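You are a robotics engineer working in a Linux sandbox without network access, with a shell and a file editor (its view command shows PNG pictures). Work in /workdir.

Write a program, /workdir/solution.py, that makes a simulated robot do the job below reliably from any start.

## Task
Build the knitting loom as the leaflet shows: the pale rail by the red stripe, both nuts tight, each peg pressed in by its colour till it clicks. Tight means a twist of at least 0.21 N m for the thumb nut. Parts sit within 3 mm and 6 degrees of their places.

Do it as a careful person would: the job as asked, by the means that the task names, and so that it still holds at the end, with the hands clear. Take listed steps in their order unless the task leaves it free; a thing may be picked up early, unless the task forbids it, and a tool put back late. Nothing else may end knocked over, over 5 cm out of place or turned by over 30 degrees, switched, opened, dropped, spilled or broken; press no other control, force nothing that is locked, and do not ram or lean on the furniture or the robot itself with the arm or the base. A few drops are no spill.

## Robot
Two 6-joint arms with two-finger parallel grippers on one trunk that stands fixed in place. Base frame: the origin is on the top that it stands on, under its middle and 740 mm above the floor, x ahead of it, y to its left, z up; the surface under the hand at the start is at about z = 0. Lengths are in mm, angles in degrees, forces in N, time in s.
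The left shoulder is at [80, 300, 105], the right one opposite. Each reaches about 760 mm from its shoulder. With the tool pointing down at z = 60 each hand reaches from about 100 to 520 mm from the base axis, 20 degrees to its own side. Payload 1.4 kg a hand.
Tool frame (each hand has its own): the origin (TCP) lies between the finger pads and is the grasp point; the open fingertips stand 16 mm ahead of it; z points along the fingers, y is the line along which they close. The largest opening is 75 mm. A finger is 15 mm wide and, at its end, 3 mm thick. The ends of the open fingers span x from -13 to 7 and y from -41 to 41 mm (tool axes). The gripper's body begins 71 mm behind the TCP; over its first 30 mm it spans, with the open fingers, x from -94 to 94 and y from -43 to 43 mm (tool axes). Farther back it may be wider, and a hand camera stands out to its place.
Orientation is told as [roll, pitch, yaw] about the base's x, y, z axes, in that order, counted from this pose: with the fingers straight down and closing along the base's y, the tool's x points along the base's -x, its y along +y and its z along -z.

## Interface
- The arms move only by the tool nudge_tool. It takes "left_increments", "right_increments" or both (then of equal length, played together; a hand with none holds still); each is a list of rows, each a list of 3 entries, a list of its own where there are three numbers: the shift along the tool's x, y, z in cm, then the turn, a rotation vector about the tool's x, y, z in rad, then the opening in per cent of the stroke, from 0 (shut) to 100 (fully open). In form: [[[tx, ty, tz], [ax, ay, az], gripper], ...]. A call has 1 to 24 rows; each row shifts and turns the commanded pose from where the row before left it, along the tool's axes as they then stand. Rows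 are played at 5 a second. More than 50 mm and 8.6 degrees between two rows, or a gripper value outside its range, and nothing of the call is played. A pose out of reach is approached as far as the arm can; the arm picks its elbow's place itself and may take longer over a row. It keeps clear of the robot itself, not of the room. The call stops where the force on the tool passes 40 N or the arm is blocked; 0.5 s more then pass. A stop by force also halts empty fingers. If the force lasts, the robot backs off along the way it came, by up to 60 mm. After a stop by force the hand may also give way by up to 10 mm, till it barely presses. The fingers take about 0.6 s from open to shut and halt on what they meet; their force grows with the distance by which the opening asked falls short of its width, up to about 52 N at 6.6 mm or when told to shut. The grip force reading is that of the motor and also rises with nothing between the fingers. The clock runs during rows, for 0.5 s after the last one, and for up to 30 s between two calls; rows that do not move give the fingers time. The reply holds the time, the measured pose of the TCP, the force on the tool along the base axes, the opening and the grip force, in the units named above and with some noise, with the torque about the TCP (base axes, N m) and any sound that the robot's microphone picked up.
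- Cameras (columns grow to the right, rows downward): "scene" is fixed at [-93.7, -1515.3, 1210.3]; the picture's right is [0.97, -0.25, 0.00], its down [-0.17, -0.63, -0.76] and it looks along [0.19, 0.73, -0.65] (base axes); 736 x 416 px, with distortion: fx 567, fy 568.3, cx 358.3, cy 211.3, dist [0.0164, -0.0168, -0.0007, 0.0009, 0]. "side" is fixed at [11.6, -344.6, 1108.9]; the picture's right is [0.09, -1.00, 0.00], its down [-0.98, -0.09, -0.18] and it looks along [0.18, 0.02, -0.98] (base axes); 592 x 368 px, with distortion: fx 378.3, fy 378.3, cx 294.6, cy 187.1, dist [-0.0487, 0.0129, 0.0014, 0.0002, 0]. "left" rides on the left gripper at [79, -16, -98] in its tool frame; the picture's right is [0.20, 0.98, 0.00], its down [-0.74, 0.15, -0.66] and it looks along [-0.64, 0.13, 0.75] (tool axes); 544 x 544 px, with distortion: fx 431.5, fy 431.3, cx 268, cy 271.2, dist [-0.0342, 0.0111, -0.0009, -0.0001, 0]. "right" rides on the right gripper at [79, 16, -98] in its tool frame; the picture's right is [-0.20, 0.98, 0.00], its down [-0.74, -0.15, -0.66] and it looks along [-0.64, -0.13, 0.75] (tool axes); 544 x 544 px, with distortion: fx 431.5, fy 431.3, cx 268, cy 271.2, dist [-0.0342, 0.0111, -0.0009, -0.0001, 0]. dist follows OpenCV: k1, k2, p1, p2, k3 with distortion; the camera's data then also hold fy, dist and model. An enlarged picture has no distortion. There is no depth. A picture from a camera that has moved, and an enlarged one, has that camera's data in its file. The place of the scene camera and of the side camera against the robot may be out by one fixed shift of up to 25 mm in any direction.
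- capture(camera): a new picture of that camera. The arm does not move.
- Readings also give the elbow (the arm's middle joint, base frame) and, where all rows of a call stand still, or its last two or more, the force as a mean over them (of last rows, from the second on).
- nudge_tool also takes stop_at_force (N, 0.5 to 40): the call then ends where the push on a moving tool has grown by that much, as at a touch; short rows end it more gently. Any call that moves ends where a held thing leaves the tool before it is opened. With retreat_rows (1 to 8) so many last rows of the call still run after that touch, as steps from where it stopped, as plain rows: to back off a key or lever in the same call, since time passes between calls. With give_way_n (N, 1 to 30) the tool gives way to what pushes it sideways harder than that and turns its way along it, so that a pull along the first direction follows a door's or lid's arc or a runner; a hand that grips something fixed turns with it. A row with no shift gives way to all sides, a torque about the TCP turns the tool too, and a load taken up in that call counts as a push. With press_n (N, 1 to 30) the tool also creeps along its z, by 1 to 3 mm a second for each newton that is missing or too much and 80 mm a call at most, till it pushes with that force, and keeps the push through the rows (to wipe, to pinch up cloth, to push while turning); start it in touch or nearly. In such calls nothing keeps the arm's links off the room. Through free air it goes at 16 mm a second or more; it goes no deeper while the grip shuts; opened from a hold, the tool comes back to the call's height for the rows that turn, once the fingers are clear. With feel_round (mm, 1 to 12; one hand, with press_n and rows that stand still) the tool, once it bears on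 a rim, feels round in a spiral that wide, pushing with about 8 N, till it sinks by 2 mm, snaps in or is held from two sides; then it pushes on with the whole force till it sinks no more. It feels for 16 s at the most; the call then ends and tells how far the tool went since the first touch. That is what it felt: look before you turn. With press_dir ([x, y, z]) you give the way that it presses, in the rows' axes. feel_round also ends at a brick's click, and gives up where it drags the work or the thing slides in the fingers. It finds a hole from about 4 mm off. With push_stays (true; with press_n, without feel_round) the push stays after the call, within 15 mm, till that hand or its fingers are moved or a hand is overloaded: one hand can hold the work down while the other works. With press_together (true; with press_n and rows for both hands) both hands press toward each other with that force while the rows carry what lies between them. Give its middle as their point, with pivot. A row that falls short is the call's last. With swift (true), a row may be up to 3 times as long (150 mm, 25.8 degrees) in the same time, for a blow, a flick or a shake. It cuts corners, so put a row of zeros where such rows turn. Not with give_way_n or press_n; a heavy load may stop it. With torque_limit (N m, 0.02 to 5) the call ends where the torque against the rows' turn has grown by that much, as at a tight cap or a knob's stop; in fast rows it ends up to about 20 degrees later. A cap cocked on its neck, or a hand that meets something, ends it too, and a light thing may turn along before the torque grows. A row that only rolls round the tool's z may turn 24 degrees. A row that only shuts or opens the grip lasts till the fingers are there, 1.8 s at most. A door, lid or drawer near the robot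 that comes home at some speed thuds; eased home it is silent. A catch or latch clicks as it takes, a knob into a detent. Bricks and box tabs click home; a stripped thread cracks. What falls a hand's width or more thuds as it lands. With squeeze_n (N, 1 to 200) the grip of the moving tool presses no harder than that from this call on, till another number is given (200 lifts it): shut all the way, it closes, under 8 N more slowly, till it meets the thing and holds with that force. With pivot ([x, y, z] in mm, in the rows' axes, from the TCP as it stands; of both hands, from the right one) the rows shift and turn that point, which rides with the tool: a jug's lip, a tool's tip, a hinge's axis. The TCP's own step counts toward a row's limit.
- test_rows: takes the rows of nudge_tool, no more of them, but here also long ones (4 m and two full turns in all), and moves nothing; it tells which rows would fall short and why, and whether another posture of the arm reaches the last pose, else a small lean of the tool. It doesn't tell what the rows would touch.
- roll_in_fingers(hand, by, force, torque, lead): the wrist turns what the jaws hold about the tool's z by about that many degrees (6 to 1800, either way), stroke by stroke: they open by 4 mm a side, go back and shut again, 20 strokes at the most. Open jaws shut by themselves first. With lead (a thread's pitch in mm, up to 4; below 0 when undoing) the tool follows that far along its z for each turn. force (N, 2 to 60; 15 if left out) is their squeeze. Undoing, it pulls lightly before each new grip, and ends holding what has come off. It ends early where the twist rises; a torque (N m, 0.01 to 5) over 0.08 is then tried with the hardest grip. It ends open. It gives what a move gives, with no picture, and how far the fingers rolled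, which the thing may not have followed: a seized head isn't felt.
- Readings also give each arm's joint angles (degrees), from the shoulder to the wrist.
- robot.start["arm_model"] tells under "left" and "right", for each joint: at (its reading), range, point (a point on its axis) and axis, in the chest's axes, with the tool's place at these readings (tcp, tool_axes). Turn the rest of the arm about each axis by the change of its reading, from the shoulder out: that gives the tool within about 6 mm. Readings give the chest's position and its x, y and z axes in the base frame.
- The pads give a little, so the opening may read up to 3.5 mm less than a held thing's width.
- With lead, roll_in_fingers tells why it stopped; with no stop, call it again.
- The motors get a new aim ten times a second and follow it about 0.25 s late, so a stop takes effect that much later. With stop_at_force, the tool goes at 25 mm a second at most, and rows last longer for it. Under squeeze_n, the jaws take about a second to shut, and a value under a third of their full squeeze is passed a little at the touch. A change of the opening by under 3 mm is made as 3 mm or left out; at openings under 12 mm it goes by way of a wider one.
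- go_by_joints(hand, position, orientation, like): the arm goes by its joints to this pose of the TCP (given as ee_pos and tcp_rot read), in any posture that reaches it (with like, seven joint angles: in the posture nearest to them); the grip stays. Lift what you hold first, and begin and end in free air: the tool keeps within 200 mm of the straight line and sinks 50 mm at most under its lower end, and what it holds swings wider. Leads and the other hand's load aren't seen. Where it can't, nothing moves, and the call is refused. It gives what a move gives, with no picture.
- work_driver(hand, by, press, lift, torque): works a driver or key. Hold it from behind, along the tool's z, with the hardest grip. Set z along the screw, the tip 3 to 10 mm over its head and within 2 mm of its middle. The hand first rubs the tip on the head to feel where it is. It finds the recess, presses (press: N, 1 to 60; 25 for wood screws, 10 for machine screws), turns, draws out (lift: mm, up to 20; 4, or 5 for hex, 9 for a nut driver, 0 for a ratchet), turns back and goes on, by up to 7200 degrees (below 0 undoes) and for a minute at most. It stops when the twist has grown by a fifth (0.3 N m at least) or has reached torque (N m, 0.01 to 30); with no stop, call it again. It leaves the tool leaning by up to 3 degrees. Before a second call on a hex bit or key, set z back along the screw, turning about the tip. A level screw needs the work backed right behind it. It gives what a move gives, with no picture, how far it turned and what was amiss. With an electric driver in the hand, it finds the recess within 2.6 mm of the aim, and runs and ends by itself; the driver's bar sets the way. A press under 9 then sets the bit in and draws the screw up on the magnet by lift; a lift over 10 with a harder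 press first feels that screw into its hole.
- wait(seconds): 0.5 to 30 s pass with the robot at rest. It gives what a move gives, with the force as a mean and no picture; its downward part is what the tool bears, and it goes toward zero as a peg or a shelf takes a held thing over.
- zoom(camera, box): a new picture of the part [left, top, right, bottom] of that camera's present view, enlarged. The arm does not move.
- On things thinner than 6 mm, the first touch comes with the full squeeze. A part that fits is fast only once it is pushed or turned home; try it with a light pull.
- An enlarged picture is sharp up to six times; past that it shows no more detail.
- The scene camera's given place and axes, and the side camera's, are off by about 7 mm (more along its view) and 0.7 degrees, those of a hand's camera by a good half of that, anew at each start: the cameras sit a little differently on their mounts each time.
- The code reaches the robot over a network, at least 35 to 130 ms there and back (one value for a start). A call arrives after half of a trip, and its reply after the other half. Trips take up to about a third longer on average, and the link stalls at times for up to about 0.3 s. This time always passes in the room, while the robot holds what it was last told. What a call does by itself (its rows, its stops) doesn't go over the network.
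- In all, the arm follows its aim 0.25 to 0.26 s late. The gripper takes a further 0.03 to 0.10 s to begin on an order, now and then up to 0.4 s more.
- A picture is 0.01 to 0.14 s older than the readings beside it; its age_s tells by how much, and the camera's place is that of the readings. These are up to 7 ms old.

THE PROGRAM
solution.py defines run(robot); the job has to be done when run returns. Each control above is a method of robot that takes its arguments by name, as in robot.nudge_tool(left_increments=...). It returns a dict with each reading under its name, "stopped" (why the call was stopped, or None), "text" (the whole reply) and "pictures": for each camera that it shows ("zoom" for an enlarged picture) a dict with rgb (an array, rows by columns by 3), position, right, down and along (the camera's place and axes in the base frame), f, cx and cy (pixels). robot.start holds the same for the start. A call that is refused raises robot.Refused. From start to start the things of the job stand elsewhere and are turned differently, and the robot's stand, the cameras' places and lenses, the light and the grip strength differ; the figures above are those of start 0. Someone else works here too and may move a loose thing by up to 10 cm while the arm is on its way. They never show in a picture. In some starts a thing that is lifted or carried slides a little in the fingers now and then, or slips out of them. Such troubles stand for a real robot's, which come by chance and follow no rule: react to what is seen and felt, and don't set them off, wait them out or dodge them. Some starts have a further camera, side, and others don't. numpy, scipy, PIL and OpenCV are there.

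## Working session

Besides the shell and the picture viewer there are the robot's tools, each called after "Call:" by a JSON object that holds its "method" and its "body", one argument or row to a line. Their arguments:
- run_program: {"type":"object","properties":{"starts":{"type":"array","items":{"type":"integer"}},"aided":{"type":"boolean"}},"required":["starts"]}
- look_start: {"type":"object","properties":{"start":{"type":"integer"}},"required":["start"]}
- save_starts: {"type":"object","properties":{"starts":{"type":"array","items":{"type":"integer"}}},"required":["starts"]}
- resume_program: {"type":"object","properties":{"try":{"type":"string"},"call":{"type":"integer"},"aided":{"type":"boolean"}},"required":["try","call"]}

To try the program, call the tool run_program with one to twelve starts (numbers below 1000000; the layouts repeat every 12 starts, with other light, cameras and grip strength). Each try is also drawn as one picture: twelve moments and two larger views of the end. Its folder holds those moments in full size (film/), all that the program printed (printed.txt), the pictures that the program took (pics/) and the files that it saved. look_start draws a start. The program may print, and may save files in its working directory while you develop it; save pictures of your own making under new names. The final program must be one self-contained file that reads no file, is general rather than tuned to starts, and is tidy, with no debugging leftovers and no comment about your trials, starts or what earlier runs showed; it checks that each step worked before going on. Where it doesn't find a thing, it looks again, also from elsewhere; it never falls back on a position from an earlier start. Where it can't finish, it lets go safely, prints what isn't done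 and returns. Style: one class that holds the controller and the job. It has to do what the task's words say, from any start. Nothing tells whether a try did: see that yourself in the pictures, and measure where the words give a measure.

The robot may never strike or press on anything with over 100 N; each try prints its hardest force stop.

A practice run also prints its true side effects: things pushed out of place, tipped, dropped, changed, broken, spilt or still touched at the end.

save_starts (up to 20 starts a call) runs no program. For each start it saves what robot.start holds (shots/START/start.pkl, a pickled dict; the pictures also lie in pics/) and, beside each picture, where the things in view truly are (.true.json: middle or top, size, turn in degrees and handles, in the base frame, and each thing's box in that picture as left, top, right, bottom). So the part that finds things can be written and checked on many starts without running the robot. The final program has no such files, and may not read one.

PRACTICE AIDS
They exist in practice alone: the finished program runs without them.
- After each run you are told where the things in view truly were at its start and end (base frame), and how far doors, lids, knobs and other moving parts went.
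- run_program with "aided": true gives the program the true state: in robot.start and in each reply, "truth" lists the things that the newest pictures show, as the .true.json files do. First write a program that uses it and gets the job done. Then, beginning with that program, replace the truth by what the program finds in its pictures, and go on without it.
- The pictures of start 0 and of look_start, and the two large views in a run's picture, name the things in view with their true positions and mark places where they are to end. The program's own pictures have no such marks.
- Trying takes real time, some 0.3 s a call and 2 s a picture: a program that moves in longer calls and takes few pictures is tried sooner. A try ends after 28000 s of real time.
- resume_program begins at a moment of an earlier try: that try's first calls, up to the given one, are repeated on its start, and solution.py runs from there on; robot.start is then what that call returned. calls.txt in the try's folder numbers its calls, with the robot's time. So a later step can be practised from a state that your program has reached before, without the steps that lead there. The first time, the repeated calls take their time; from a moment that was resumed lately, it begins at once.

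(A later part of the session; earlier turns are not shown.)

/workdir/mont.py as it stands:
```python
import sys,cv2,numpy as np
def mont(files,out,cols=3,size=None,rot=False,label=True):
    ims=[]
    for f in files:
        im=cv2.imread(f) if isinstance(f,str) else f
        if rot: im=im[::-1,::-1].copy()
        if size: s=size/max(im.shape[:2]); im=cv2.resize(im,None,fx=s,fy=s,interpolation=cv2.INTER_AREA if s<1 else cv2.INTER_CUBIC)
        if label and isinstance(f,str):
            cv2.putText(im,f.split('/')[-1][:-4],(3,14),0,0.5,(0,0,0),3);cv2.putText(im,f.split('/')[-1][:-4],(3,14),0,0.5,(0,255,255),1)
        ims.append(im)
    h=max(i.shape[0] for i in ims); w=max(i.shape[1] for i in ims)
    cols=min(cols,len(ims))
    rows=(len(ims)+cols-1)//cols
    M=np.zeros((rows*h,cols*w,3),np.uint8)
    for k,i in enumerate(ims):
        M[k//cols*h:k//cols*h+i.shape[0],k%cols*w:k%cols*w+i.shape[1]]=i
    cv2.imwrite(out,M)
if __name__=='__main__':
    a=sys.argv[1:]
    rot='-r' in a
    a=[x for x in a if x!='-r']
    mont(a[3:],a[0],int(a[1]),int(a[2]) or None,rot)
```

```bash
cd /workdir && cat src/f_job.py dev/harness.py dev/x7.py dev/full.py
```

```text
    # ------------------------------------------------------------ handling parts

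    def confirm(self, item, close):
        """Makes sure that a part still lies where it did; if it doesn't, finds it and calls for a new plan."""
        before = place(item.pose, np.outer((0, 50), EZ if item.kind not in SLABS else EX))
        self.look()
        seen = item.seen
        if close or not seen:
            self.look(close=middle_of(item))
        if not (item.seen or seen):
            item.missed += 1
            if item.parent is not self.table and item.parent.seen:
                self.tie(item, self.table, item.pose, ON_TABLE)
            self.line(shifted(self.hand.pose, 20 * EZ))
            self.find(item)
            raise RuntimeError(f"a {item.kind} part was not where it had been")
        if abs(place(item.pose, np.outer((0, 50), EZ if item.kind not in SLABS else EX)) - before).max() > 7:
            raise RuntimeError(f"a {item.kind} part has moved")

    def find(self, item):
        if not self.search(item.kind, lambda: item.seen, middle_of(item)):
            self.forget(item)

    def check_hold(self, close=None):
        """Looks how the held part sits in the fingers."""
        for doubt in (spread(0.2, 0.2, 0.4, 0.2), spread(3, 3, 5, 2), spread(7, 5, 14, 4)):
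            self.loosen(self.held, doubt)
            self.look(close=close)
            if self.held.seen:
                return
        raise RuntimeError("the held part doesn't show in the fingers")

    def pick(self, item, grip):
        note('pick', item.kind, middle_of(item), grip)  # DEV
        self.opening = STROKE
        self.travel(hand_on(item, grip, HOVER))
        self.confirm(item, close=True)
        self.opening = grip.opening
        above = 28 if item.kind in RAILS else 22
        self.line(hand_on(item, grip, above))
        self.settle(hand_on(item, grip, above), tolerance=1.2)
        self.confirm(item, close=False)
        self.creep(hand_on(item, grip, above - 6))
        self.line(hand_on(item, grip), 30)
        note('at grip', twist_between(hand_on(item, grip), self.hand.pose) * DEG, self.reply['right_force'])  # DEV
        self.set_fingers(0)
        if abs(self.width - grip.width + 0.8) > 3:
            raise RuntimeError(f"the fingers missed a {item.kind} part")
        self.held = item
        self.tie(item, self.hand, item.pose, spread(1.5, 0.7, 2, 3))
        self.line(self.hand_at(self.aim) @ pose(at=-30 * EZ))
        self.check_hold()
        note('held', self.width, place(item.local, grip.spot), item.local[:3, 2])  # DEV

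    def let_go(self, parent, frame, doubt, seat=None):
        """Opens the fingers; the part that they held now rests on parent."""
        item = self.held
        self.set_fingers(min(self.width + 12, STROKE))
        self.held = None
        self.tie(item, parent, frame, doubt, seat)

    def withdraw(self):
        self.line(self.hand_at(self.aim) @ pose(at=-32 * EZ))
        self.look()

    def put_down(self):
        hand, item = self.best_resting_place(), self.held
        note('put down', hand[:3, 3])  # DEV
        self.travel(hand @ pose(at=-25 * EZ))
        self.line(hand @ pose(at=-8 * EZ))
        self.creep(hand @ pose(at=-4 * EZ))
        self.creep(hand)
        self.let_go(self.table, resting(item.kind, item.pose), spread(3, 0.1, 0.05, 6))
        self.withdraw()

    def stand_peg_up(self):
        """Swivels the held peg between the fingertips from lying to hanging, against the edge of a rail."""
        lane, peg = self.best_lane(), self.held
        self.travel(self.swivel_way(lane)[0])
        self.check_hold()
        way, head = self.swivel_way(lane), place(peg.local, EZ * PEG_HEAD)
        note('swivel', lane[:3, 3], head, peg.local[:3, 2])  # DEV
        self.line(way[1])
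        self.set_fingers(0, 8)
        for hand in way[2:]:
            self.line(hand, 40)
            note(' sw', twist_between(hand, self.hand.pose) * DEG, self.width, self.reply['right_force'])  # DEV
        self.set_fingers(0)
        self.tie(peg, self.hand, self.hand.pose @ pose(turn_about(EX, 180), head + EZ * PEG_HEAD),
                 lever(-EZ * PEG_HEAD) @ spread(1.5, 1, 5, 0))
        self.check_hold()
        note('swivelled', self.width, place(peg.local, EZ * PEG_HEAD), peg.local[:3, 2])  # DEV

    def seat(self, step, parent):
        """Sets the held part on its pins, on its stud or into its hole."""
        item, goal = self.held, self.best_seating(step, parent)

        def hand(height):
            return shifted(parent.pose @ goal, EZ * height) @ inverse(item.local)

        def height():
            return (item.pose - parent.pose @ goal)[2, 3]

        off = lambda: twist_between(goal, inverse(parent.pose) @ item.pose) * DEG  # DEV
        self.travel(hand(step.entry + 22))
        for _ in range(5):
            self.check_hold()
            self.line(hand(step.entry + 10))
            self.settle(hand(step.entry + 10), item.local[:3, 3], 2)
            self.check_hold()
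            self.check_hold(close=item.pose[:3, 3])
            note('hover', off())  # DEV
            self.settle(hand(step.entry + 10), item.local[:3, 3])
            for above in (6, 2.5):
                self.creep(hand(step.entry + above))
                note(above, off())  # DEV
            self.line(hand(step.entry - (3 if step.kind == "nut" else 6)), 15)
            note('in', off(), self.reply['right_force'])  # DEV
            if step.kind == "nut":
                self.turn_nut(item, self.roll_at(item), SWEEP, 1)
                break
            if height() < step.entry - 3:
                self.line(hand(-2), 25)
                note('down', off(), self.reply['right_force'])  # DEV
                if height() < (7 if step.kind in PEGS else 2.5):
                    break
            self.line(hand(step.entry + 10), 30)
        else:
            raise RuntimeError(f"the {step.name} doesn't go into its place")
        self.let_go(parent, shifted(parent.pose @ goal, EZ * max(height(), 0)), spread(0.4, 1.2, 0.5, 0.3), step.seat)
        if step.kind != "nut":
            self.withdraw()
            note('left', item.seen, twist_between(goal, item.local) * DEG)  # DEV

    # ------------------------------------------------------------ nuts

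    def roll_at(self, nut):
        """How far the hand is turned clockwise from facing away from the arm's foot."""
        return wrapped(heading_of(nut.pose[:3, 3] - self.arm.points[0]) - heading_of(-self.hand_at(self.aim)[:3, 0]))

    def hand_round(self, nut, roll, sunk=0.0):
        bearing = heading_of(nut.pose[:3, 3] - self.arm.points[0])
        return pose(facing(bearing - roll), nut.pose[:3, 3] + EZ * (NUT_GRIP + GRIP_DEPTH - sunk))

    def turn_nut(self, nut, start, end, push=0):
        """Turns the hand about the stud and gives the twist that the wrist then reports."""
        path = [self.aim]
        for roll in np.linspace(start, end, 2 + int(abs(end - start) / 20))[1:]:
            path.append(self.reach(self.hand_round(nut, roll, push + PITCH * (roll + SWEEP) / 360), path[-1]))
        self.lead = np.zeros(6)
        self.play(path[1:] + path[-1:], swift=True)
        return self.reply["right_torque"][2]

    def tighten(self, nut, step):
        """Runs the nut down in quick strokes, then turns it on by feel until it is tight."""
        idle = []
        for _ in range(24):
            self.turn_nut(nut, self.roll_at(nut), -SWEEP)
            self.look(close=middle_of(nut))
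            gap = nut.local[2, 3] - step.height
            note('nut', nut.seen, nut.local[:3, 3], twist_between(self.hand_round(nut, -SWEEP), self.hand.pose) * DEG)  # DEV
            if not nut.seen:
                raise RuntimeError(f"the {step.name} doesn't show on its stud")
            if norm(self.hand.pose[:3, 3] - self.hand_round(nut, -SWEEP)[:3, 3]) > 2 or gap < PITCH:
                self.settle(self.hand_round(nut, -SWEEP), tolerance=1.2)
            self.set_fingers(0, 20 if gap > PITCH else 200)
            if gap > PITCH:
                idle.append(self.turn_nut(nut, -SWEEP, SWEEP))
            else:
                nut.fast = self.feel_tight(nut, min(np.median(idle or [0.1]), 0.2))
            self.set_fingers(42)
            self.tie(nut, nut.parent, shifted(nut.pose, -EZ * np.clip(gap, 0, PITCH * SWEEP / 180)), spread(0.2, 0.5, 0.3, 0), nut.seat)
            if nut.fast:
                break
        self.withdraw()

    def feel_tight(self, nut, idle):
        """One slow stroke, in steps that shrink as the twist grows. Tells whether the nut got tight."""
        roll, twists = -SWEEP, [0, 0]
        while roll < SWEEP and min(twists[-2:]) < TIGHT and sum(twist > 0.85 * TIGHT for twist in twists) < 8:
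            stride = np.clip(50 * (TIGHT - twists[-1]), 1.5, 15)
            twists.append(self.turn_nut(nut, roll, min(roll + stride, SWEEP)) - idle)
            roll += stride
        note('twists', idle, np.array(twists))  # DEV
        self.turn_nut(nut, self.roll_at(nut), self.roll_at(nut) - 2.5)
        return np.mean(twists[-3:]) > 0.85 * TIGHT

    # ------------------------------------------------------------ the job

    def parent_of(self, step):
        if not self.all_of(step.on) and not self.search(step.on, lambda: self.all_of(step.on), self.hand.pose[:3, 3]):
            raise RuntimeError(f"the {step.on} is nowhere to be seen")
        return self.all_of(step.on)[0]

    def part_in(self, step):
        """The part that sits in this step's place, if any."""
        return next((item for item in self.all_of(step.kind)
                     if item.seat == step.seat and item.parent.kind == step.on), None)

    def loose(self, kind):
        return [item for item in self.all_of(kind) if item.parent.kind in ("table", "holder")]

    def advance(self, step):
        """Does the next thing that this step needs."""
        parent, item = self.parent_of(step), self.part_in(step)
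        if item and step.kind == "nut":
            self.tighten(item, step)
        elif item:
            item.fast = True
        elif self.held and lies(self.held):
            self.stand_peg_up()
        elif self.held:
            self.seat(step, parent)
        elif self.loose(step.kind):
            _, item, grip = self.best_grip(self.loose(step.kind))
            if item is None:
                raise RuntimeError(f"the {step.name} is out of reach")
            self.pick(item, grip)
            if not grip.direct:
                self.put_down()
        else:
            self.search(step.kind, lambda: self.loose(step.kind), parent.pose[:3, 3])

    def recover(self):
        """Gets the hand clear after something went wrong, and looks for what it may have lost."""
        self.play([self.aim] * 3)
        lost = self.held if self.width < 8 else None
        if lost:
            self.held = None
            self.tie(lost, self.table, resting(lost.kind, lost.pose), ON_TABLE)
            lost.missed = 1
        if not self.held:
            self.set_fingers(max(self.opening, min(self.width + 12, STROKE)))
        self.play(self.between(self.aim, self.raised(self.aim, min(self.hand.pose[2, 3] + 35, 150)), 0.3))
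        if lost:
            self.opening = STROKE
            self.find(lost)

    def complete(self, step):
        for _ in range(16):
            if self.part_in(step) and self.part_in(step).fast:
                return True
            note('==', step.name); self.snap()  # DEV
            try:
                self.advance(step)
            except RuntimeError as trouble:
                note('TROUBLE', trouble)  # DEV
                self.recover()
        return False

    def build(self):
        if not self.things:  # DEV
            self.survey()
        for step in leaflet():
            if not self.complete(step):
                print("not done:", step.name)
                break


def run(robot):
    LoomBuilder(robot).build()


import pickle as _pk, os as _os, time as _tm, traceback as _tb
np.set_printoptions(precision=2, suppress=True, linewidth=200)
_LOG = open('notes.txt', 'w'); _ST = Record(n=0, t=0.0, v=0, log=[], last=None)
def note(*a):
    print(f'[{_ST.n} t{_ST.t:.0f}]', *[round(float(x), 2) if isinstance(x, (float, np.floating)) else x for x in a], file=_LOG, flush=True)
def _extra(r):
    return [l for l in r['text'].split('\n') if not l.startswith(('left_', 'right_', 'chest', 't:', 'right joints allow'))]
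class _Robot:
    def __init__(s, r): s._r = r; s.start = r.start; s.Refused = r.Refused
    def __getattr__(s, n):
        def f(**k):
            try: r = getattr(s._r, n)(**k)
            finally: _ST.n += 1
            _ST.t = r.get('t', _ST.t); _ST.last = r
            if n not in ('capture', 'zoom') and _extra(r): note('!!', n, _extra(r))
            _ST.log.append((n, k, {**r, 'pictures': {c: {a: b for a, b in p.items() if a != 'rgb'} for c, p in r.get('pictures', {}).items()}}))
            return r
        return f
def _draw(w):
    im = np.clip(w.rgb[..., ::-1] * 255, 0, 255).astype(np.uint8).copy(); T = []
    for k, f, C, nt in getattr(w, 'fits', []):
        if f.count:
            U = project(Record(camera=C, f=w.f, centre=w.centre), f.points)
            for u, g in zip(U, f.good): cv2.circle(im, (int(u[0] * 8), int(u[1] * 8)), 6, ((255, 200, 0) if nt else (0, 255, 0)) if g else (255, 0, 255), -1, cv2.LINE_AA, 3)
            T.append((f'{k[:2]}{f.count}/{f.share:.2f}', np.array(im.shape[1::-1]) - U.mean(0)))
    im = im[::-1, ::-1].copy()
    for t, u in T:
        for c, th in (((0, 0, 0), 3), ((0, 255, 255), 1)): cv2.putText(im, t, (int(u[0]) - 30, int(u[1]) + 22), 0, .42, c, th)
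    return im
def _record(self, view):
    _os.makedirs('ov', exist_ok=True); _ST.v += 1
    cv2.imwrite(f'ov_{_ST.n:04d}_{_ST.v:03d}.jpg', _draw(view)); view.fits = []
def _trace(self, view, item, sighting, nt=''):
    view.__dict__.setdefault('fits', []).append((item.kind, sighting, view.camera.copy(), nt))
def _snap(self):
    _pk.dump({k: v for k, v in self.__dict__.items() if k not in ('robot', 'shot', 'reply')}, open(f'state_{_ST.n:04d}.pk', 'wb'))
LoomBuilder.record, LoomBuilder.trace, LoomBuilder.snap = _record, _trace, _snap
def truth(*words):
    return [(t['name'][:8], t['centre'], t['yaw'], t['tilt']) for t in (_ST.last.get('truth') or []) if any(w in t['name'] for w in words)]
def run(robot):
    t0 = _tm.process_time()
    try: main(_Robot(robot))
    except Exception: note(_tb.format_exc()); print(_tb.format_exc()[-700:])
    finally: note('cpu', _tm.process_time() - t0); _pk.dump(_ST.log, open('log.pkl', 'wb'))
def resumed(robot, run, n):
    L = LoomBuilder.__new__(LoomBuilder); L.__dict__ = _pk.load(open(f'/workdir/runs/{run}/state_{n:04d}.pk', 'rb')); L.robot = robot; _ST.n = n
    for t in L.things: t.shape = SHAPES[t.kind]
    if not hasattr(L, 'lens'):
        p = _pk.load(open(f"/workdir/shots/{run.split('start')[1]}/start.pkl", 'rb'))['pictures']['right']; L.lens = Record(f=p['f'], centre=(p['cx'], p['cy']), size=(544, 544))
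    L.read(robot.wait(seconds=0.5)); return L
DEG = np.array([1, 1, 1, 57.3, 57.3, 57.3])
def main(robot):
    L=LoomBuilder(robot);L.survey();S=list(leaflet())
    for st in S[:2]: L.complete(st)
    _,peg,g=L.best_grip([p for p in L.all_of(*PEGS) if p.seat]);L.pick(peg,g);L.snap();dice=np.random.default_rng(int(L.width*100))
    for k in (6,8,10,15,13,11):
        st=S[k];rail=L.parent_of(st);goal=L.best_seating(st,rail)
        H=lambda h,o=(0,0):rail.pose@goal@pose(at=(0,0,h))@inverse(peg.local)+np.pad(np.r_[L.hand.pose[:2,:2]@o,0,0][:,None],((0,0),(3,0)))
        def off():
            d=(peg.pose-rail.pose@goal)[:3,3];return np.r_[unit(L.hand.pose[:2,:2].T)@d[:2],d[2]]
        L.travel(H(34));L.check_hold();L.line(H(20));L.settle(H(20),peg.local[:3,3],2);L.check_hold()
        for i in range(6):
            o=dice.uniform(-1.6,1.6,2);L.check_hold(close=peg.pose[:3,3]);L.settle(H(18,o),peg.local[:3,3],1.2);a=off();L.creep(H(15.5,o));b=off();L.creep(H(13.2,o));c=off();f=L.reply['right_force'][2];L.line(H(10,o),15)
            note('TRY',k,o,a,b,c,f,off(),L.reply['right_force'][2],place(peg.local,EZ*51));_ST.__dict__.setdefault('rows',[]).append([k,*o,*a,*b,*c,f,*off(),L.reply['right_force'][2]]);L.line(H(18),30)
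    np.save('rows.npy',np.array(_ST.rows))
def main(robot):
    LoomBuilder(robot).build()
```

```bash
cd /workdir && cat src/b_vis.py dev/tr.py dev/off.py dev/ed.py
```

```text
# ---------------------------------------------------------------- pictures

SWELL = 0.3  # pixels
COLOURS = {"red": ((-12, 10), (0.22, 2), (0.2, 2)),
           "orange": ((10, 31), (0.36, 2), (0.27, 2)),
           "dark": ((12, 30), (0.2, 0.66), (0.02, 0.28)),
           "pale": ((29, 85), (0.15, 0.6), (0.08, 2)),
           "brass": ((31, 62), (0.52, 2), (0.1, 2)),
           "teal": ((135, 200), (0.16, 2), (0.05, 2))}


def grey_of(rgb):
    """The colour cast of a picture, from its pixels of bare table."""
    pixels = cv2.blur(rgb[:200], (3, 3)).reshape(-1, 3)[::7].astype(float)
    top = pixels.max(1)
    pixels = pixels[(np.ptp(pixels, axis=1) < 0.27 * top) & (top > 60) & (top < 235)]
    return np.median(pixels / pixels.mean(1, keepdims=True), axis=0) if len(pixels) > 100 else np.ones(3)


def developed(picture, grey):
    """A picture without lens distortion and colour cast."""
    f, centre, rgb = picture["f"], np.array([picture["cx"], picture["cy"]]), picture["rgb"]
    ideal = np.array([[f, 0, centre[0]], [0, f, centre[1]], [0, 0, 1]])
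    lens = ideal.copy()
    lens[1, 1] = picture.get("fy", f)
    maps = cv2.initUndistortRectifyMap(lens, np.array(picture.get("dist", np.zeros(5)), float), None, ideal,
                                       rgb.shape[1::-1], cv2.CV_32FC1)
    smooth = cv2.GaussianBlur((rgb / (255 * grey)).astype(np.float32), (0, 0), 0.6)
    return Record(rgb=cv2.remap(smooth, *maps, cv2.INTER_CUBIC, borderMode=cv2.BORDER_REPLICATE), f=f, centre=centre)


def likeness(colours, stuff):
    """How much each colour of a two-dimensional array looks like this stuff, from 0 to 1."""
    hue, saturation, value = cv2.split(cv2.cvtColor(np.maximum(colours, 1e-3), cv2.COLOR_RGB2HSV))
    result = 1.0
    for measure, (low, high), soft in zip((wrapped(hue - 90) + 90, saturation, saturation * value),
                                          COLOURS[stuff], (6, 0.1, 0.06)):
        result = np.minimum(result, np.clip(0.5 + np.minimum(measure - low, high - measure) / soft, 0, 1))
    return result


def project(view, points):
    local = place(inverse(view.camera), points)
    return view.centre + view.f * local[..., :2] / np.maximum(local[..., 2:], 1)


def rays_through(view, pixels):
    return np.c_[(pixels - view.centre) / view.f, np.ones(len(pixels))] @ view.camera[:3, :3].T


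def at_height(view, pixels, height):
    """Where the rays through these pixels meet a level plane."""
    eye, rays = view.camera[:3, 3], rays_through(view, pixels)
    return eye + rays * ((height - eye[2]) / np.minimum(rays[:, 2:], -1e-3))


def in_picture(view, pixels, margin=4):
    return ((pixels > margin) & (pixels < np.array(view.rgb.shape[1::-1]) - 1 - margin)).all(-1)


def colours_at(view, pixels):
    return cv2.remap(view.rgb, pixels.astype(np.float32), None, cv2.INTER_LINEAR, borderMode=cv2.BORDER_REPLICATE)


def rim_of(view, corners, spacing):
    """Evenly spaced points on the outline of a convex piece, and their outward normals in the picture."""
    pixels = project(view, corners)
    ring = cv2.convexHull(pixels.astype(np.float32), returnPoints=False)[:, 0]
    ring = np.r_[ring, ring[0]]
    sides = np.diff(pixels[ring], axis=0)
    run = np.r_[0, np.cumsum(norm(sides, axis=1) + 1e-9)]
    count = int(np.clip(run[-1] / spacing, 10, 600))
    steps = np.interp((np.arange(count) + 0.5) / count * run[-1], run, np.arange(len(run)))
    side, part = steps.astype(int), steps[:, None] % 1
    return corners[ring[side]] * (1 - part) + corners[ring[side + 1]] * part, unit(sides[side][:, ::-1] * (1, -1))


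def outline(view, item, others):
    """The points of a thing's outline that should show in a view, with their normals and stuff."""
    points, normals, stuff = [np.zeros((0, 3))], [np.zeros((0, 2))], []
    for piece in item.shape:
        corners = place(item.pose, piece.points)
        ahead = place(inverse(view.camera), corners)[:, 2]
        if piece.traced and ahead.min() < 30 < ahead.max() and len(corners) == 8:
            cuts = [corners[a] + (corners[b] - corners[a]) * (30 - ahead[a]) / (ahead[b] - ahead[a])
                    for a, b in product(np.flatnonzero(ahead < 30), np.flatnonzero(ahead > 30))]
            corners = np.vstack([corners[ahead > 30], cuts])
        elif not piece.traced or ahead.min() < 5:
            continue
        rim, outward = rim_of(view, corners, 2.5 if piece.radius < 40 else 6)
        points.append(rim)
        normals.append(outward)
        stuff += [piece.stuff] * len(rim)
    points, normals, stuff = np.vstack(points), np.vstack(normals), np.array(stuff, object)
    keep = in_picture(view, project(view, points))
    points, normals, stuff = points[keep], normals[keep], stuff[keep]
    pixels, depth = project(view, points), place(inverse(view.camera), points)[:, 2]
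    rays = rays_through(view, np.vstack([pixels - 1.2 * normals, pixels + 2.5 * normals]))
    far, met, owner = (np.split(a, 2) for a in first_hits(view.camera[:3, 3], rays, [item, *others]))
    keep = ((owner[0] == 0) & (met[0] == stuff) & (met[1] != stuff) & (far[0] > depth - 8)
            & (far[1] > depth - np.where(owner[1] == 0, 6, 3)))
    return points[keep], normals[keep], stuff[keep]


def edge_strength(view, pixels, normals, stuff, reach):
    """Along each normal, in half pixels: the colour change, and how much it looks like this stuff's edge."""
    offsets = np.arange(-reach - 2.5, reach + 2.6, 0.5)
    colours = colours_at(view, pixels[:, None] + offsets[:, None] * normals[:, None])
    tones = np.sqrt(np.maximum(colours, 0))
    change = norm(tones[:, 6:-4] - tones[:, 4:-6], axis=2)
    brighter = (tones[:, 8:-2] - tones[:, 2:-8]).mean(2)
    gate = np.ones_like(change)
    for name in set(stuff):
        rows = stuff == name
        if name in COLOURS:
            like = likeness(colours[rows], name)
            inside = like[:, 1:-9]
            if name in ("brass", "pale"):
                inside = np.maximum(inside, (colours[rows, 1:-9, 1] > 0.85) & (brighter[rows] < 0))
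            gate[rows] = inside * (1 - 0.9 * like[:, 10:])
        elif name not in ("steel", "bore"):
            gate[rows] = (brighter[rows] < 0) == (name == "white")
    return offsets[5:-5], change, gate * change ** 2 / (change ** 2 + 0.035 ** 2)


def edge_rates(view, points, normals, origin):
    """How far each outline point moves along its normal, in pixels, for a twist about origin."""
    local = place(inverse(view.camera), points)
    rate = np.c_[normals, -(normals * local[:, :2]).sum(1) / local[:, 2]] * view.f / local[:, 2:]
    rate = rate @ view.camera[:3, :3].T
    return np.c_[rate, np.cross(points - origin, rate)]


def search_pose(view, item, others, doubt):
    """Tries many poses at once and gives the best step, in standard deviations of the doubt."""
    points, normals, stuff = outline(view, item, others)
    if len(points) < 12:
        return np.zeros(6)
    rates = edge_rates(view, points, normals, item.pose[:3, 3]) @ doubt
    reach = int(np.clip(3 * norm(rates, axis=1).max(), 4, 60))
    strength = edge_strength(view, project(view, points), normals, stuff, reach)[2]
    dice, rows = np.random.default_rng(0), np.arange(len(points))
    steps = np.vstack([np.zeros(6), 1.2 * dice.normal(size=(500, 6))])
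    for blur in np.geomspace(max(reach / 3, 2), 1.5, 5):
        wide = cv2.GaussianBlur(cv2.dilate(strength, np.ones((1, int(blur) | 1))), (0, 1), blur)
        columns = np.clip(np.rint(2 * (steps @ rates.T + reach)).astype(int), 0, 4 * reach)
        score = wide[rows, columns].mean(1) - 0.002 * (steps ** 2).sum(1)
        best = steps[np.argsort(-score)[:25]]
        steps = np.vstack([best, best[dice.integers(8, size=300)]
                           + dice.normal(size=(300, 25)) @ (best - best.mean(0)) / 7])
    return steps[0]


def fit(view, item, others, doubt):
    """Moves a thing's outline onto the edges in a view; blur may swell the whole outline a little.

    Gives the pose, what the edges tell about it (an information matrix and their pull), how many
    outline points should show and the share of them that lie on an edge.
    """
    trial = thing(item.kind, item.pose, item.shape)
    step = np.r_[search_pose(view, trial, others, doubt), 0]
    for reach, tolerance in ((5, 1.5), (3, 0.8), (3, 0.6)):
        trial.pose = twisted(item.pose, doubt @ step[:6])
        points, normals, stuff = outline(view, trial, others)
        if len(points) < 12:
            return Record(pose=item.pose, count=0, share=0.0)
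        offsets, change, strength = edge_strength(view, project(view, points), normals, stuff, reach)
        peaks = (change >= np.roll(change, 1, 1)) & (change >= np.roll(change, -1, 1))
        rows, peak = np.arange(len(points)), (strength * peaks * change ** 0.3 / (1 + (offsets / reach) ** 2)).argmax(1)
        mass = np.maximum(change - 0.6 * change[rows, peak, None], 0) * (abs(offsets - offsets[peak, None]) < 1.6) + 1e-9
        gaps, found = mass @ offsets / mass.sum(1), (strength * peaks)[rows, peak] > 0.25
        rates = edge_rates(view, points, normals, trial.pose[:3, 3])
        scaled, before = np.c_[rates @ doubt, np.full(len(points), SWELL)], np.r_[step[:6], 0]
        for _ in range(4):
            misses = gaps - scaled @ (step - before)
            weights = found / (1 + (misses / tolerance) ** 2) ** 2 / (0.6 + len(points) / 300)
            step = step + np.linalg.solve(scaled.T * weights @ scaled + np.eye(7), scaled.T @ (weights * misses) - step)
    misses, shared = gaps - scaled @ (step - before), rates.T @ weights
    good = found & (abs(misses) < 1 + 0.2 * view.f / norm(points - view.camera[:3, 3], axis=1))
    return Record(pose=twisted(item.pose, doubt @ step[:6]), pull=rates.T @ (weights * misses),
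                  information=rates.T * weights @ rates - np.outer(shared, shared) / (weights.sum() + SWELL ** -2),
                  points=points, good=good, stuff=stuff, misses=misses, normals=normals, swell=step[6] * SWELL, found=found,  # DEV
                  count=len(points), share=good.mean())


def holes_in(view):
    """The rims of dark oval spots, as arrays of pixels."""
    red, rims = cv2.GaussianBlur(view.rgb[..., 0], (0, 0), 0.7), []
    for size, darkness in product((17, 41), (0.8, 0.62)):
        dark = red < darkness * cv2.morphologyEx(red, cv2.MORPH_CLOSE, np.ones((size, size)))
        for contour in cv2.findContours(dark.astype(np.uint8), cv2.RETR_LIST, cv2.CHAIN_APPROX_NONE)[0]:
            if not 12 <= len(contour) <= 150 or cv2.contourArea(contour, True) > 0:
                continue
            middle, axes, angle = cv2.fitEllipse(contour)
            oval = abs(cv2.contourArea(contour) / (np.pi / 4 * axes[0] * axes[1] + 1e-6) - 1) < 0.08
            if oval and axes[0] > 2.5 and all(norm(rim.mean(0) - middle) > 5 for rim in rims):
                around = np.linspace(0, 2 * np.pi, 16, endpoint=False)
                rim = np.c_[np.cos(around), np.sin(around)] * (np.array(axes) + 1) / 2
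                rims.append(middle + rim @ turn_about(EZ, angle)[:2, :2].T)
    return rims


def patches_of(view, stuff, height, least):
    """Patches of this stuff with at least that area in square mm, as points on a level plane."""
    mask = cv2.morphologyEx((likeness(view.rgb, stuff) > 0.5).astype(np.uint8), cv2.MORPH_OPEN, np.ones((3, 3)))
    count, labels, stats, _ = cv2.connectedComponentsWithStats(mask)
    for label in range(1, count):
        if stats[label, cv2.CC_STAT_AREA] >= 60:
            points = at_height(view, np.argwhere(labels == label)[:, ::-1], height)
            distance = norm(points.mean(0) - view.camera[:3, 3])
            if distance < 600 and len(points) * (distance / view.f) ** 2 > least:
                yield points[::1 + len(points) // 1500]


def stand_guesses(view):
    """Poses of the stand that agree with a red stripe in the view."""
    for points in patches_of(view, "red", PLATE_TOP, 600):
        middle = points.mean(0)
        along = np.linalg.svd(points - middle, full_matrices=False)[2][0]
        run = (points - middle) @ along
        for way, slide in product((along, -along), (run.max() - 100, run.min() + 100)):
            yield level(middle + slide * along + 50 * np.cross(EZ, way) - PLATE_TOP * EZ, heading_of(way))


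def peg_guesses(view, colour, floor):
    """Poses of lying pegs that agree with the patches of their colour."""
    for points in patches_of(view, colour, floor + 7, 120):
        for _ in range(3):
            if len(points) < 40:
                break
            lanes = []
            for heading in range(0, 180, 6):
                across = points @ turn_about(EZ, heading)[:, 1]
                lanes += [(abs(across - offset) < 6.5, heading) for offset in np.arange(across.min(), across.max(), 2)]
            inside = max(lanes, key=lambda lane: lane[0].sum())[0]
            middle = points[inside].mean(0)
            along, across = np.linalg.svd(points[inside] - middle, full_matrices=False)[2][:2]
            run = (points[inside] - middle) @ along
            ends = (run.max() - 30, run.min() + 30)
            for way, slide in product((along, -along), ends if abs(ends[0] - ends[1]) > 8 else [np.mean(ends)]):
                yield lying_peg(middle + slide * along, heading_of(way), floor)
            points = points[abs((points - middle) @ across) > 11]


def drilled_guesses(view, kind, floor):
    """Poses of a rail, bar, nut or the holder that put its holes on holes in the view."""
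    spots = []
    for rim in view.holes:
        points = at_height(view, rim, floor + HEIGHT[kind])
        radii = norm(points - points.mean(0), axis=1)
        around = colours_at(view, (rim.mean(0) + 1.7 * (rim - rim.mean(0)))[None])
        wood = {name: likeness(around, name).mean() for name in RAILS}
        suits = wood[kind] > 0.3 if kind in RAILS else kind == "nut" or max(wood.values()) < 0.8
        if suits and 3 < radii.min() and radii.max() < 7 and norm(points[0] - view.camera[:3, 3]) < 560:
            spots.append(points.mean(0) - HEIGHT[kind] * EZ)
    if kind == "nut":
        return [level(spot, 0) for spot in spots]
    model, guesses = np.array([(x, y, 0.0) for x, y in HOLES[kind]]), []
    for (a, b), (c, d) in product(combinations(spots, 2), permutations(model, 2)):
        if norm(d - c) < 100 and abs(norm(b - a) / norm(d - c) - 1) < 0.06:
            guess = level((a + b) / 2, heading_of(b - a) - heading_of(d - c)) @ pose(at=-(c + d) / 2)
            gaps = norm(place(guess, model)[:, None] - np.array(spots), axis=2).min(1)
            guesses.append((np.maximum(1 - (gaps / 6) ** 2, 0).sum(), guess))
    kept = []
    for votes, guess in sorted(guesses, key=lambda entry: -entry[0]):
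        rivals = [(more, norm(other[:3, 3] - guess[:3, 3])) for more, other in kept]
        if not any(gap < 10 or (gap < SHAPES[kind][0].radius and more > votes + 0.8) for more, gap in rivals):
            kept.append((votes, guess))
    return [guess for _, guess in kept[:12]]


def detect(view, kind, others, doubt, floor=0.0):
    """The fits of all things of this kind that show clearly in a view and rest on this floor."""
    if kind == "stand":
        guesses = stand_guesses(view)
    elif kind in PEGS:
        guesses = peg_guesses(view, kind, floor)
    else:
        guesses = drilled_guesses(view, kind, floor)
    fits = [fit(view, thing(kind, guess), others, doubt) for guess in guesses]
    fits = sorted((f for f in fits if f.count >= 40 and f.share > 0.65), key=lambda f: f.count * (0.6 - f.share))
    room, found = 12 if kind in PEGS else SHAPES[kind][0].radius, []
    while fits:
        best = fits.pop(0)
        gaps = [norm(middle_of(thing(kind, f.pose)) - middle_of(thing(kind, best.pose))) for f in fits]
        if not any(12 < gap < room and f.count * (f.share - 0.6) > 0.93 * best.count * (best.share - 0.6)
                   for f, gap in zip(fits, gaps)):
            found.append(best)
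        fits = [f for f, gap in zip(fits, gaps) if gap > room]
    return found


CELL = 5
TABLE = np.moveaxis(np.mgrid[-100:700:CELL, -1000:400:CELL, 0:1][..., 0], 0, -1).astype(float)


def bare_table_in(view, things):
    """Which cells of the table a view shows, and which of them look bare."""
    pixels, eye = project(view, TABLE), view.camera[:3, 3]
    shown = in_picture(view, pixels, 8) & (norm(TABLE - eye, axis=2) < 700)
    shown[shown] = first_hits(eye, TABLE[shown] - eye, things)[2] < 0
    light = np.log(cv2.GaussianBlur(np.maximum(view.rgb.mean(2), 0), (0, 0), 1) + 0.05)
    colour = cv2.blur(view.rgb, (5, 5))
    busy = cv2.morphologyEx(light, cv2.MORPH_GRADIENT, np.ones((5, 5))) > 0.2
    covered = cv2.dilate(np.uint8(busy | (np.ptp(colour, axis=2) > 0.16 * (colour.max(2) + 0.05))), np.ones((11, 11)))
    return shown, shown & (cv2.remap(covered, pixels.astype(np.float32), None, cv2.INTER_NEAREST) == 0)


def clutter_gaps(covered, things):
    """For each cell of the table, how far it is from large things that aren't part of the kit."""
    covered = np.uint8(covered)
    for item in things:
        cells = (place(item.pose, thing_skin(item.kind)) - TABLE[0, 0])[:, 1::-1] / CELL
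        cv2.polylines(covered, [cv2.convexHull(cells.astype(np.int32))], True, 0, 11)
    _, labels, stats, _ = cv2.connectedComponentsWithStats(cv2.morphologyEx(covered, cv2.MORPH_OPEN, np.ones((2, 2))))
    clutter = np.uint8((labels > 0) & (stats[labels, cv2.CC_STAT_AREA] > 300))
    clutter = cv2.morphologyEx(clutter, cv2.MORPH_CLOSE, np.ones((15, 15)))
    outside, inside = (cv2.distanceTransform(mask, cv2.DIST_L2, 5) for mask in (1 - clutter, clutter))
    return CELL * np.minimum(outside - inside, 100)
import sys,pickle
run,a,b,word=sys.argv[1],int(sys.argv[2]),int(sys.argv[3]),sys.argv[4]
off=int(sys.argv[5]) if len(sys.argv)>5 else 0
log=pickle.load(open(f'/workdir/runs/{run}/log.pkl','rb'));last=None
for i,(n,k,r) in enumerate(log,1+off):
    if a<=i<=b and r.get('truth'):
        T=[(t['name'][:4],*[int(x) for x in t['centre']],int(t['yaw']),t['tilt']) for t in r['truth'] if any(w in t['name'] for w in word.split(',')) and ('peg' not in t['name'] or t['centre'][2]>40 or 'all' in word)]
        if T!=last: print(i,T)
        last=T
import os
os.environ['OMP_NUM_THREADS']='1';os.environ['OPENBLAS_NUM_THREADS']='1'
import sys,time,pickle,glob,json
sys.path.insert(0,'/workdir')
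from mont import mont
exec(''.join(open(f).read()+'\n' for f in sorted(glob.glob('/workdir/src/*.py'))))
os.makedirs('/tmp/off',exist_ok=True);os.chdir('/tmp/off')
exec(open('/workdir/dev/harness.py').read())
cv2.setNumThreads(1)
def R(run): return glob.glob(f'/workdir/runs/{run}')[0]
def loadlog(run):
    log=pickle.load(open(R(run)+'/log.pkl','rb'))
    files=sorted([f for f in glob.glob(R(run)+'/pics/*.png') if not os.path.basename(f).startswith('000_')],key=lambda f:int(os.path.basename(f).split('_')[0]));i=0
    for n,k,r in log:
        for p in r['pictures'].values(): p['file']=files[i] if i<len(files) else None;i+=1
    return log
def state(run,n):
    L=LoomBuilder.__new__(LoomBuilder);L.__dict__=pickle.load(open(R(run)+f'/state_{n:04d}.pk','rb'))
    for t in L.things: t.shape=SHAPES[t.kind]
    return L
def viewat(L,log,n,read=True):
    p=dict(list(log[n-1][2]['pictures'].values())[0]);p['rgb']=cv2.imread(p['file'])[...,::-1].copy()
    w=developed(p,L.grey);w.reply=[r for _,_,r in log[:n] if 'right_ee_pos' in r][-1]
    if read: L.read(w.reply)
    w.camera=L.camera.pose;return w
def show(ims,cols=3,size=None,name='a'): mont(ims,f'/workdir/v/{name}.png',cols,size)
def sub(f,*pairs):
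    p=f'/workdir/src/{f}.py' if '/' not in f else f;s=open(p).read()
    for a,b in zip(pairs[::2],pairs[1::2]):
        if isinstance(a,tuple):
            i=s.index(a[0]);j=s.index(a[1],i+1) if a[1] else len(s);s=s[:i]+b+s[j:]
        else:
            assert s.count(a)==1,(f,a,s.count(a));s=s.replace(a,b)
    open(p,'w').write(s)
```

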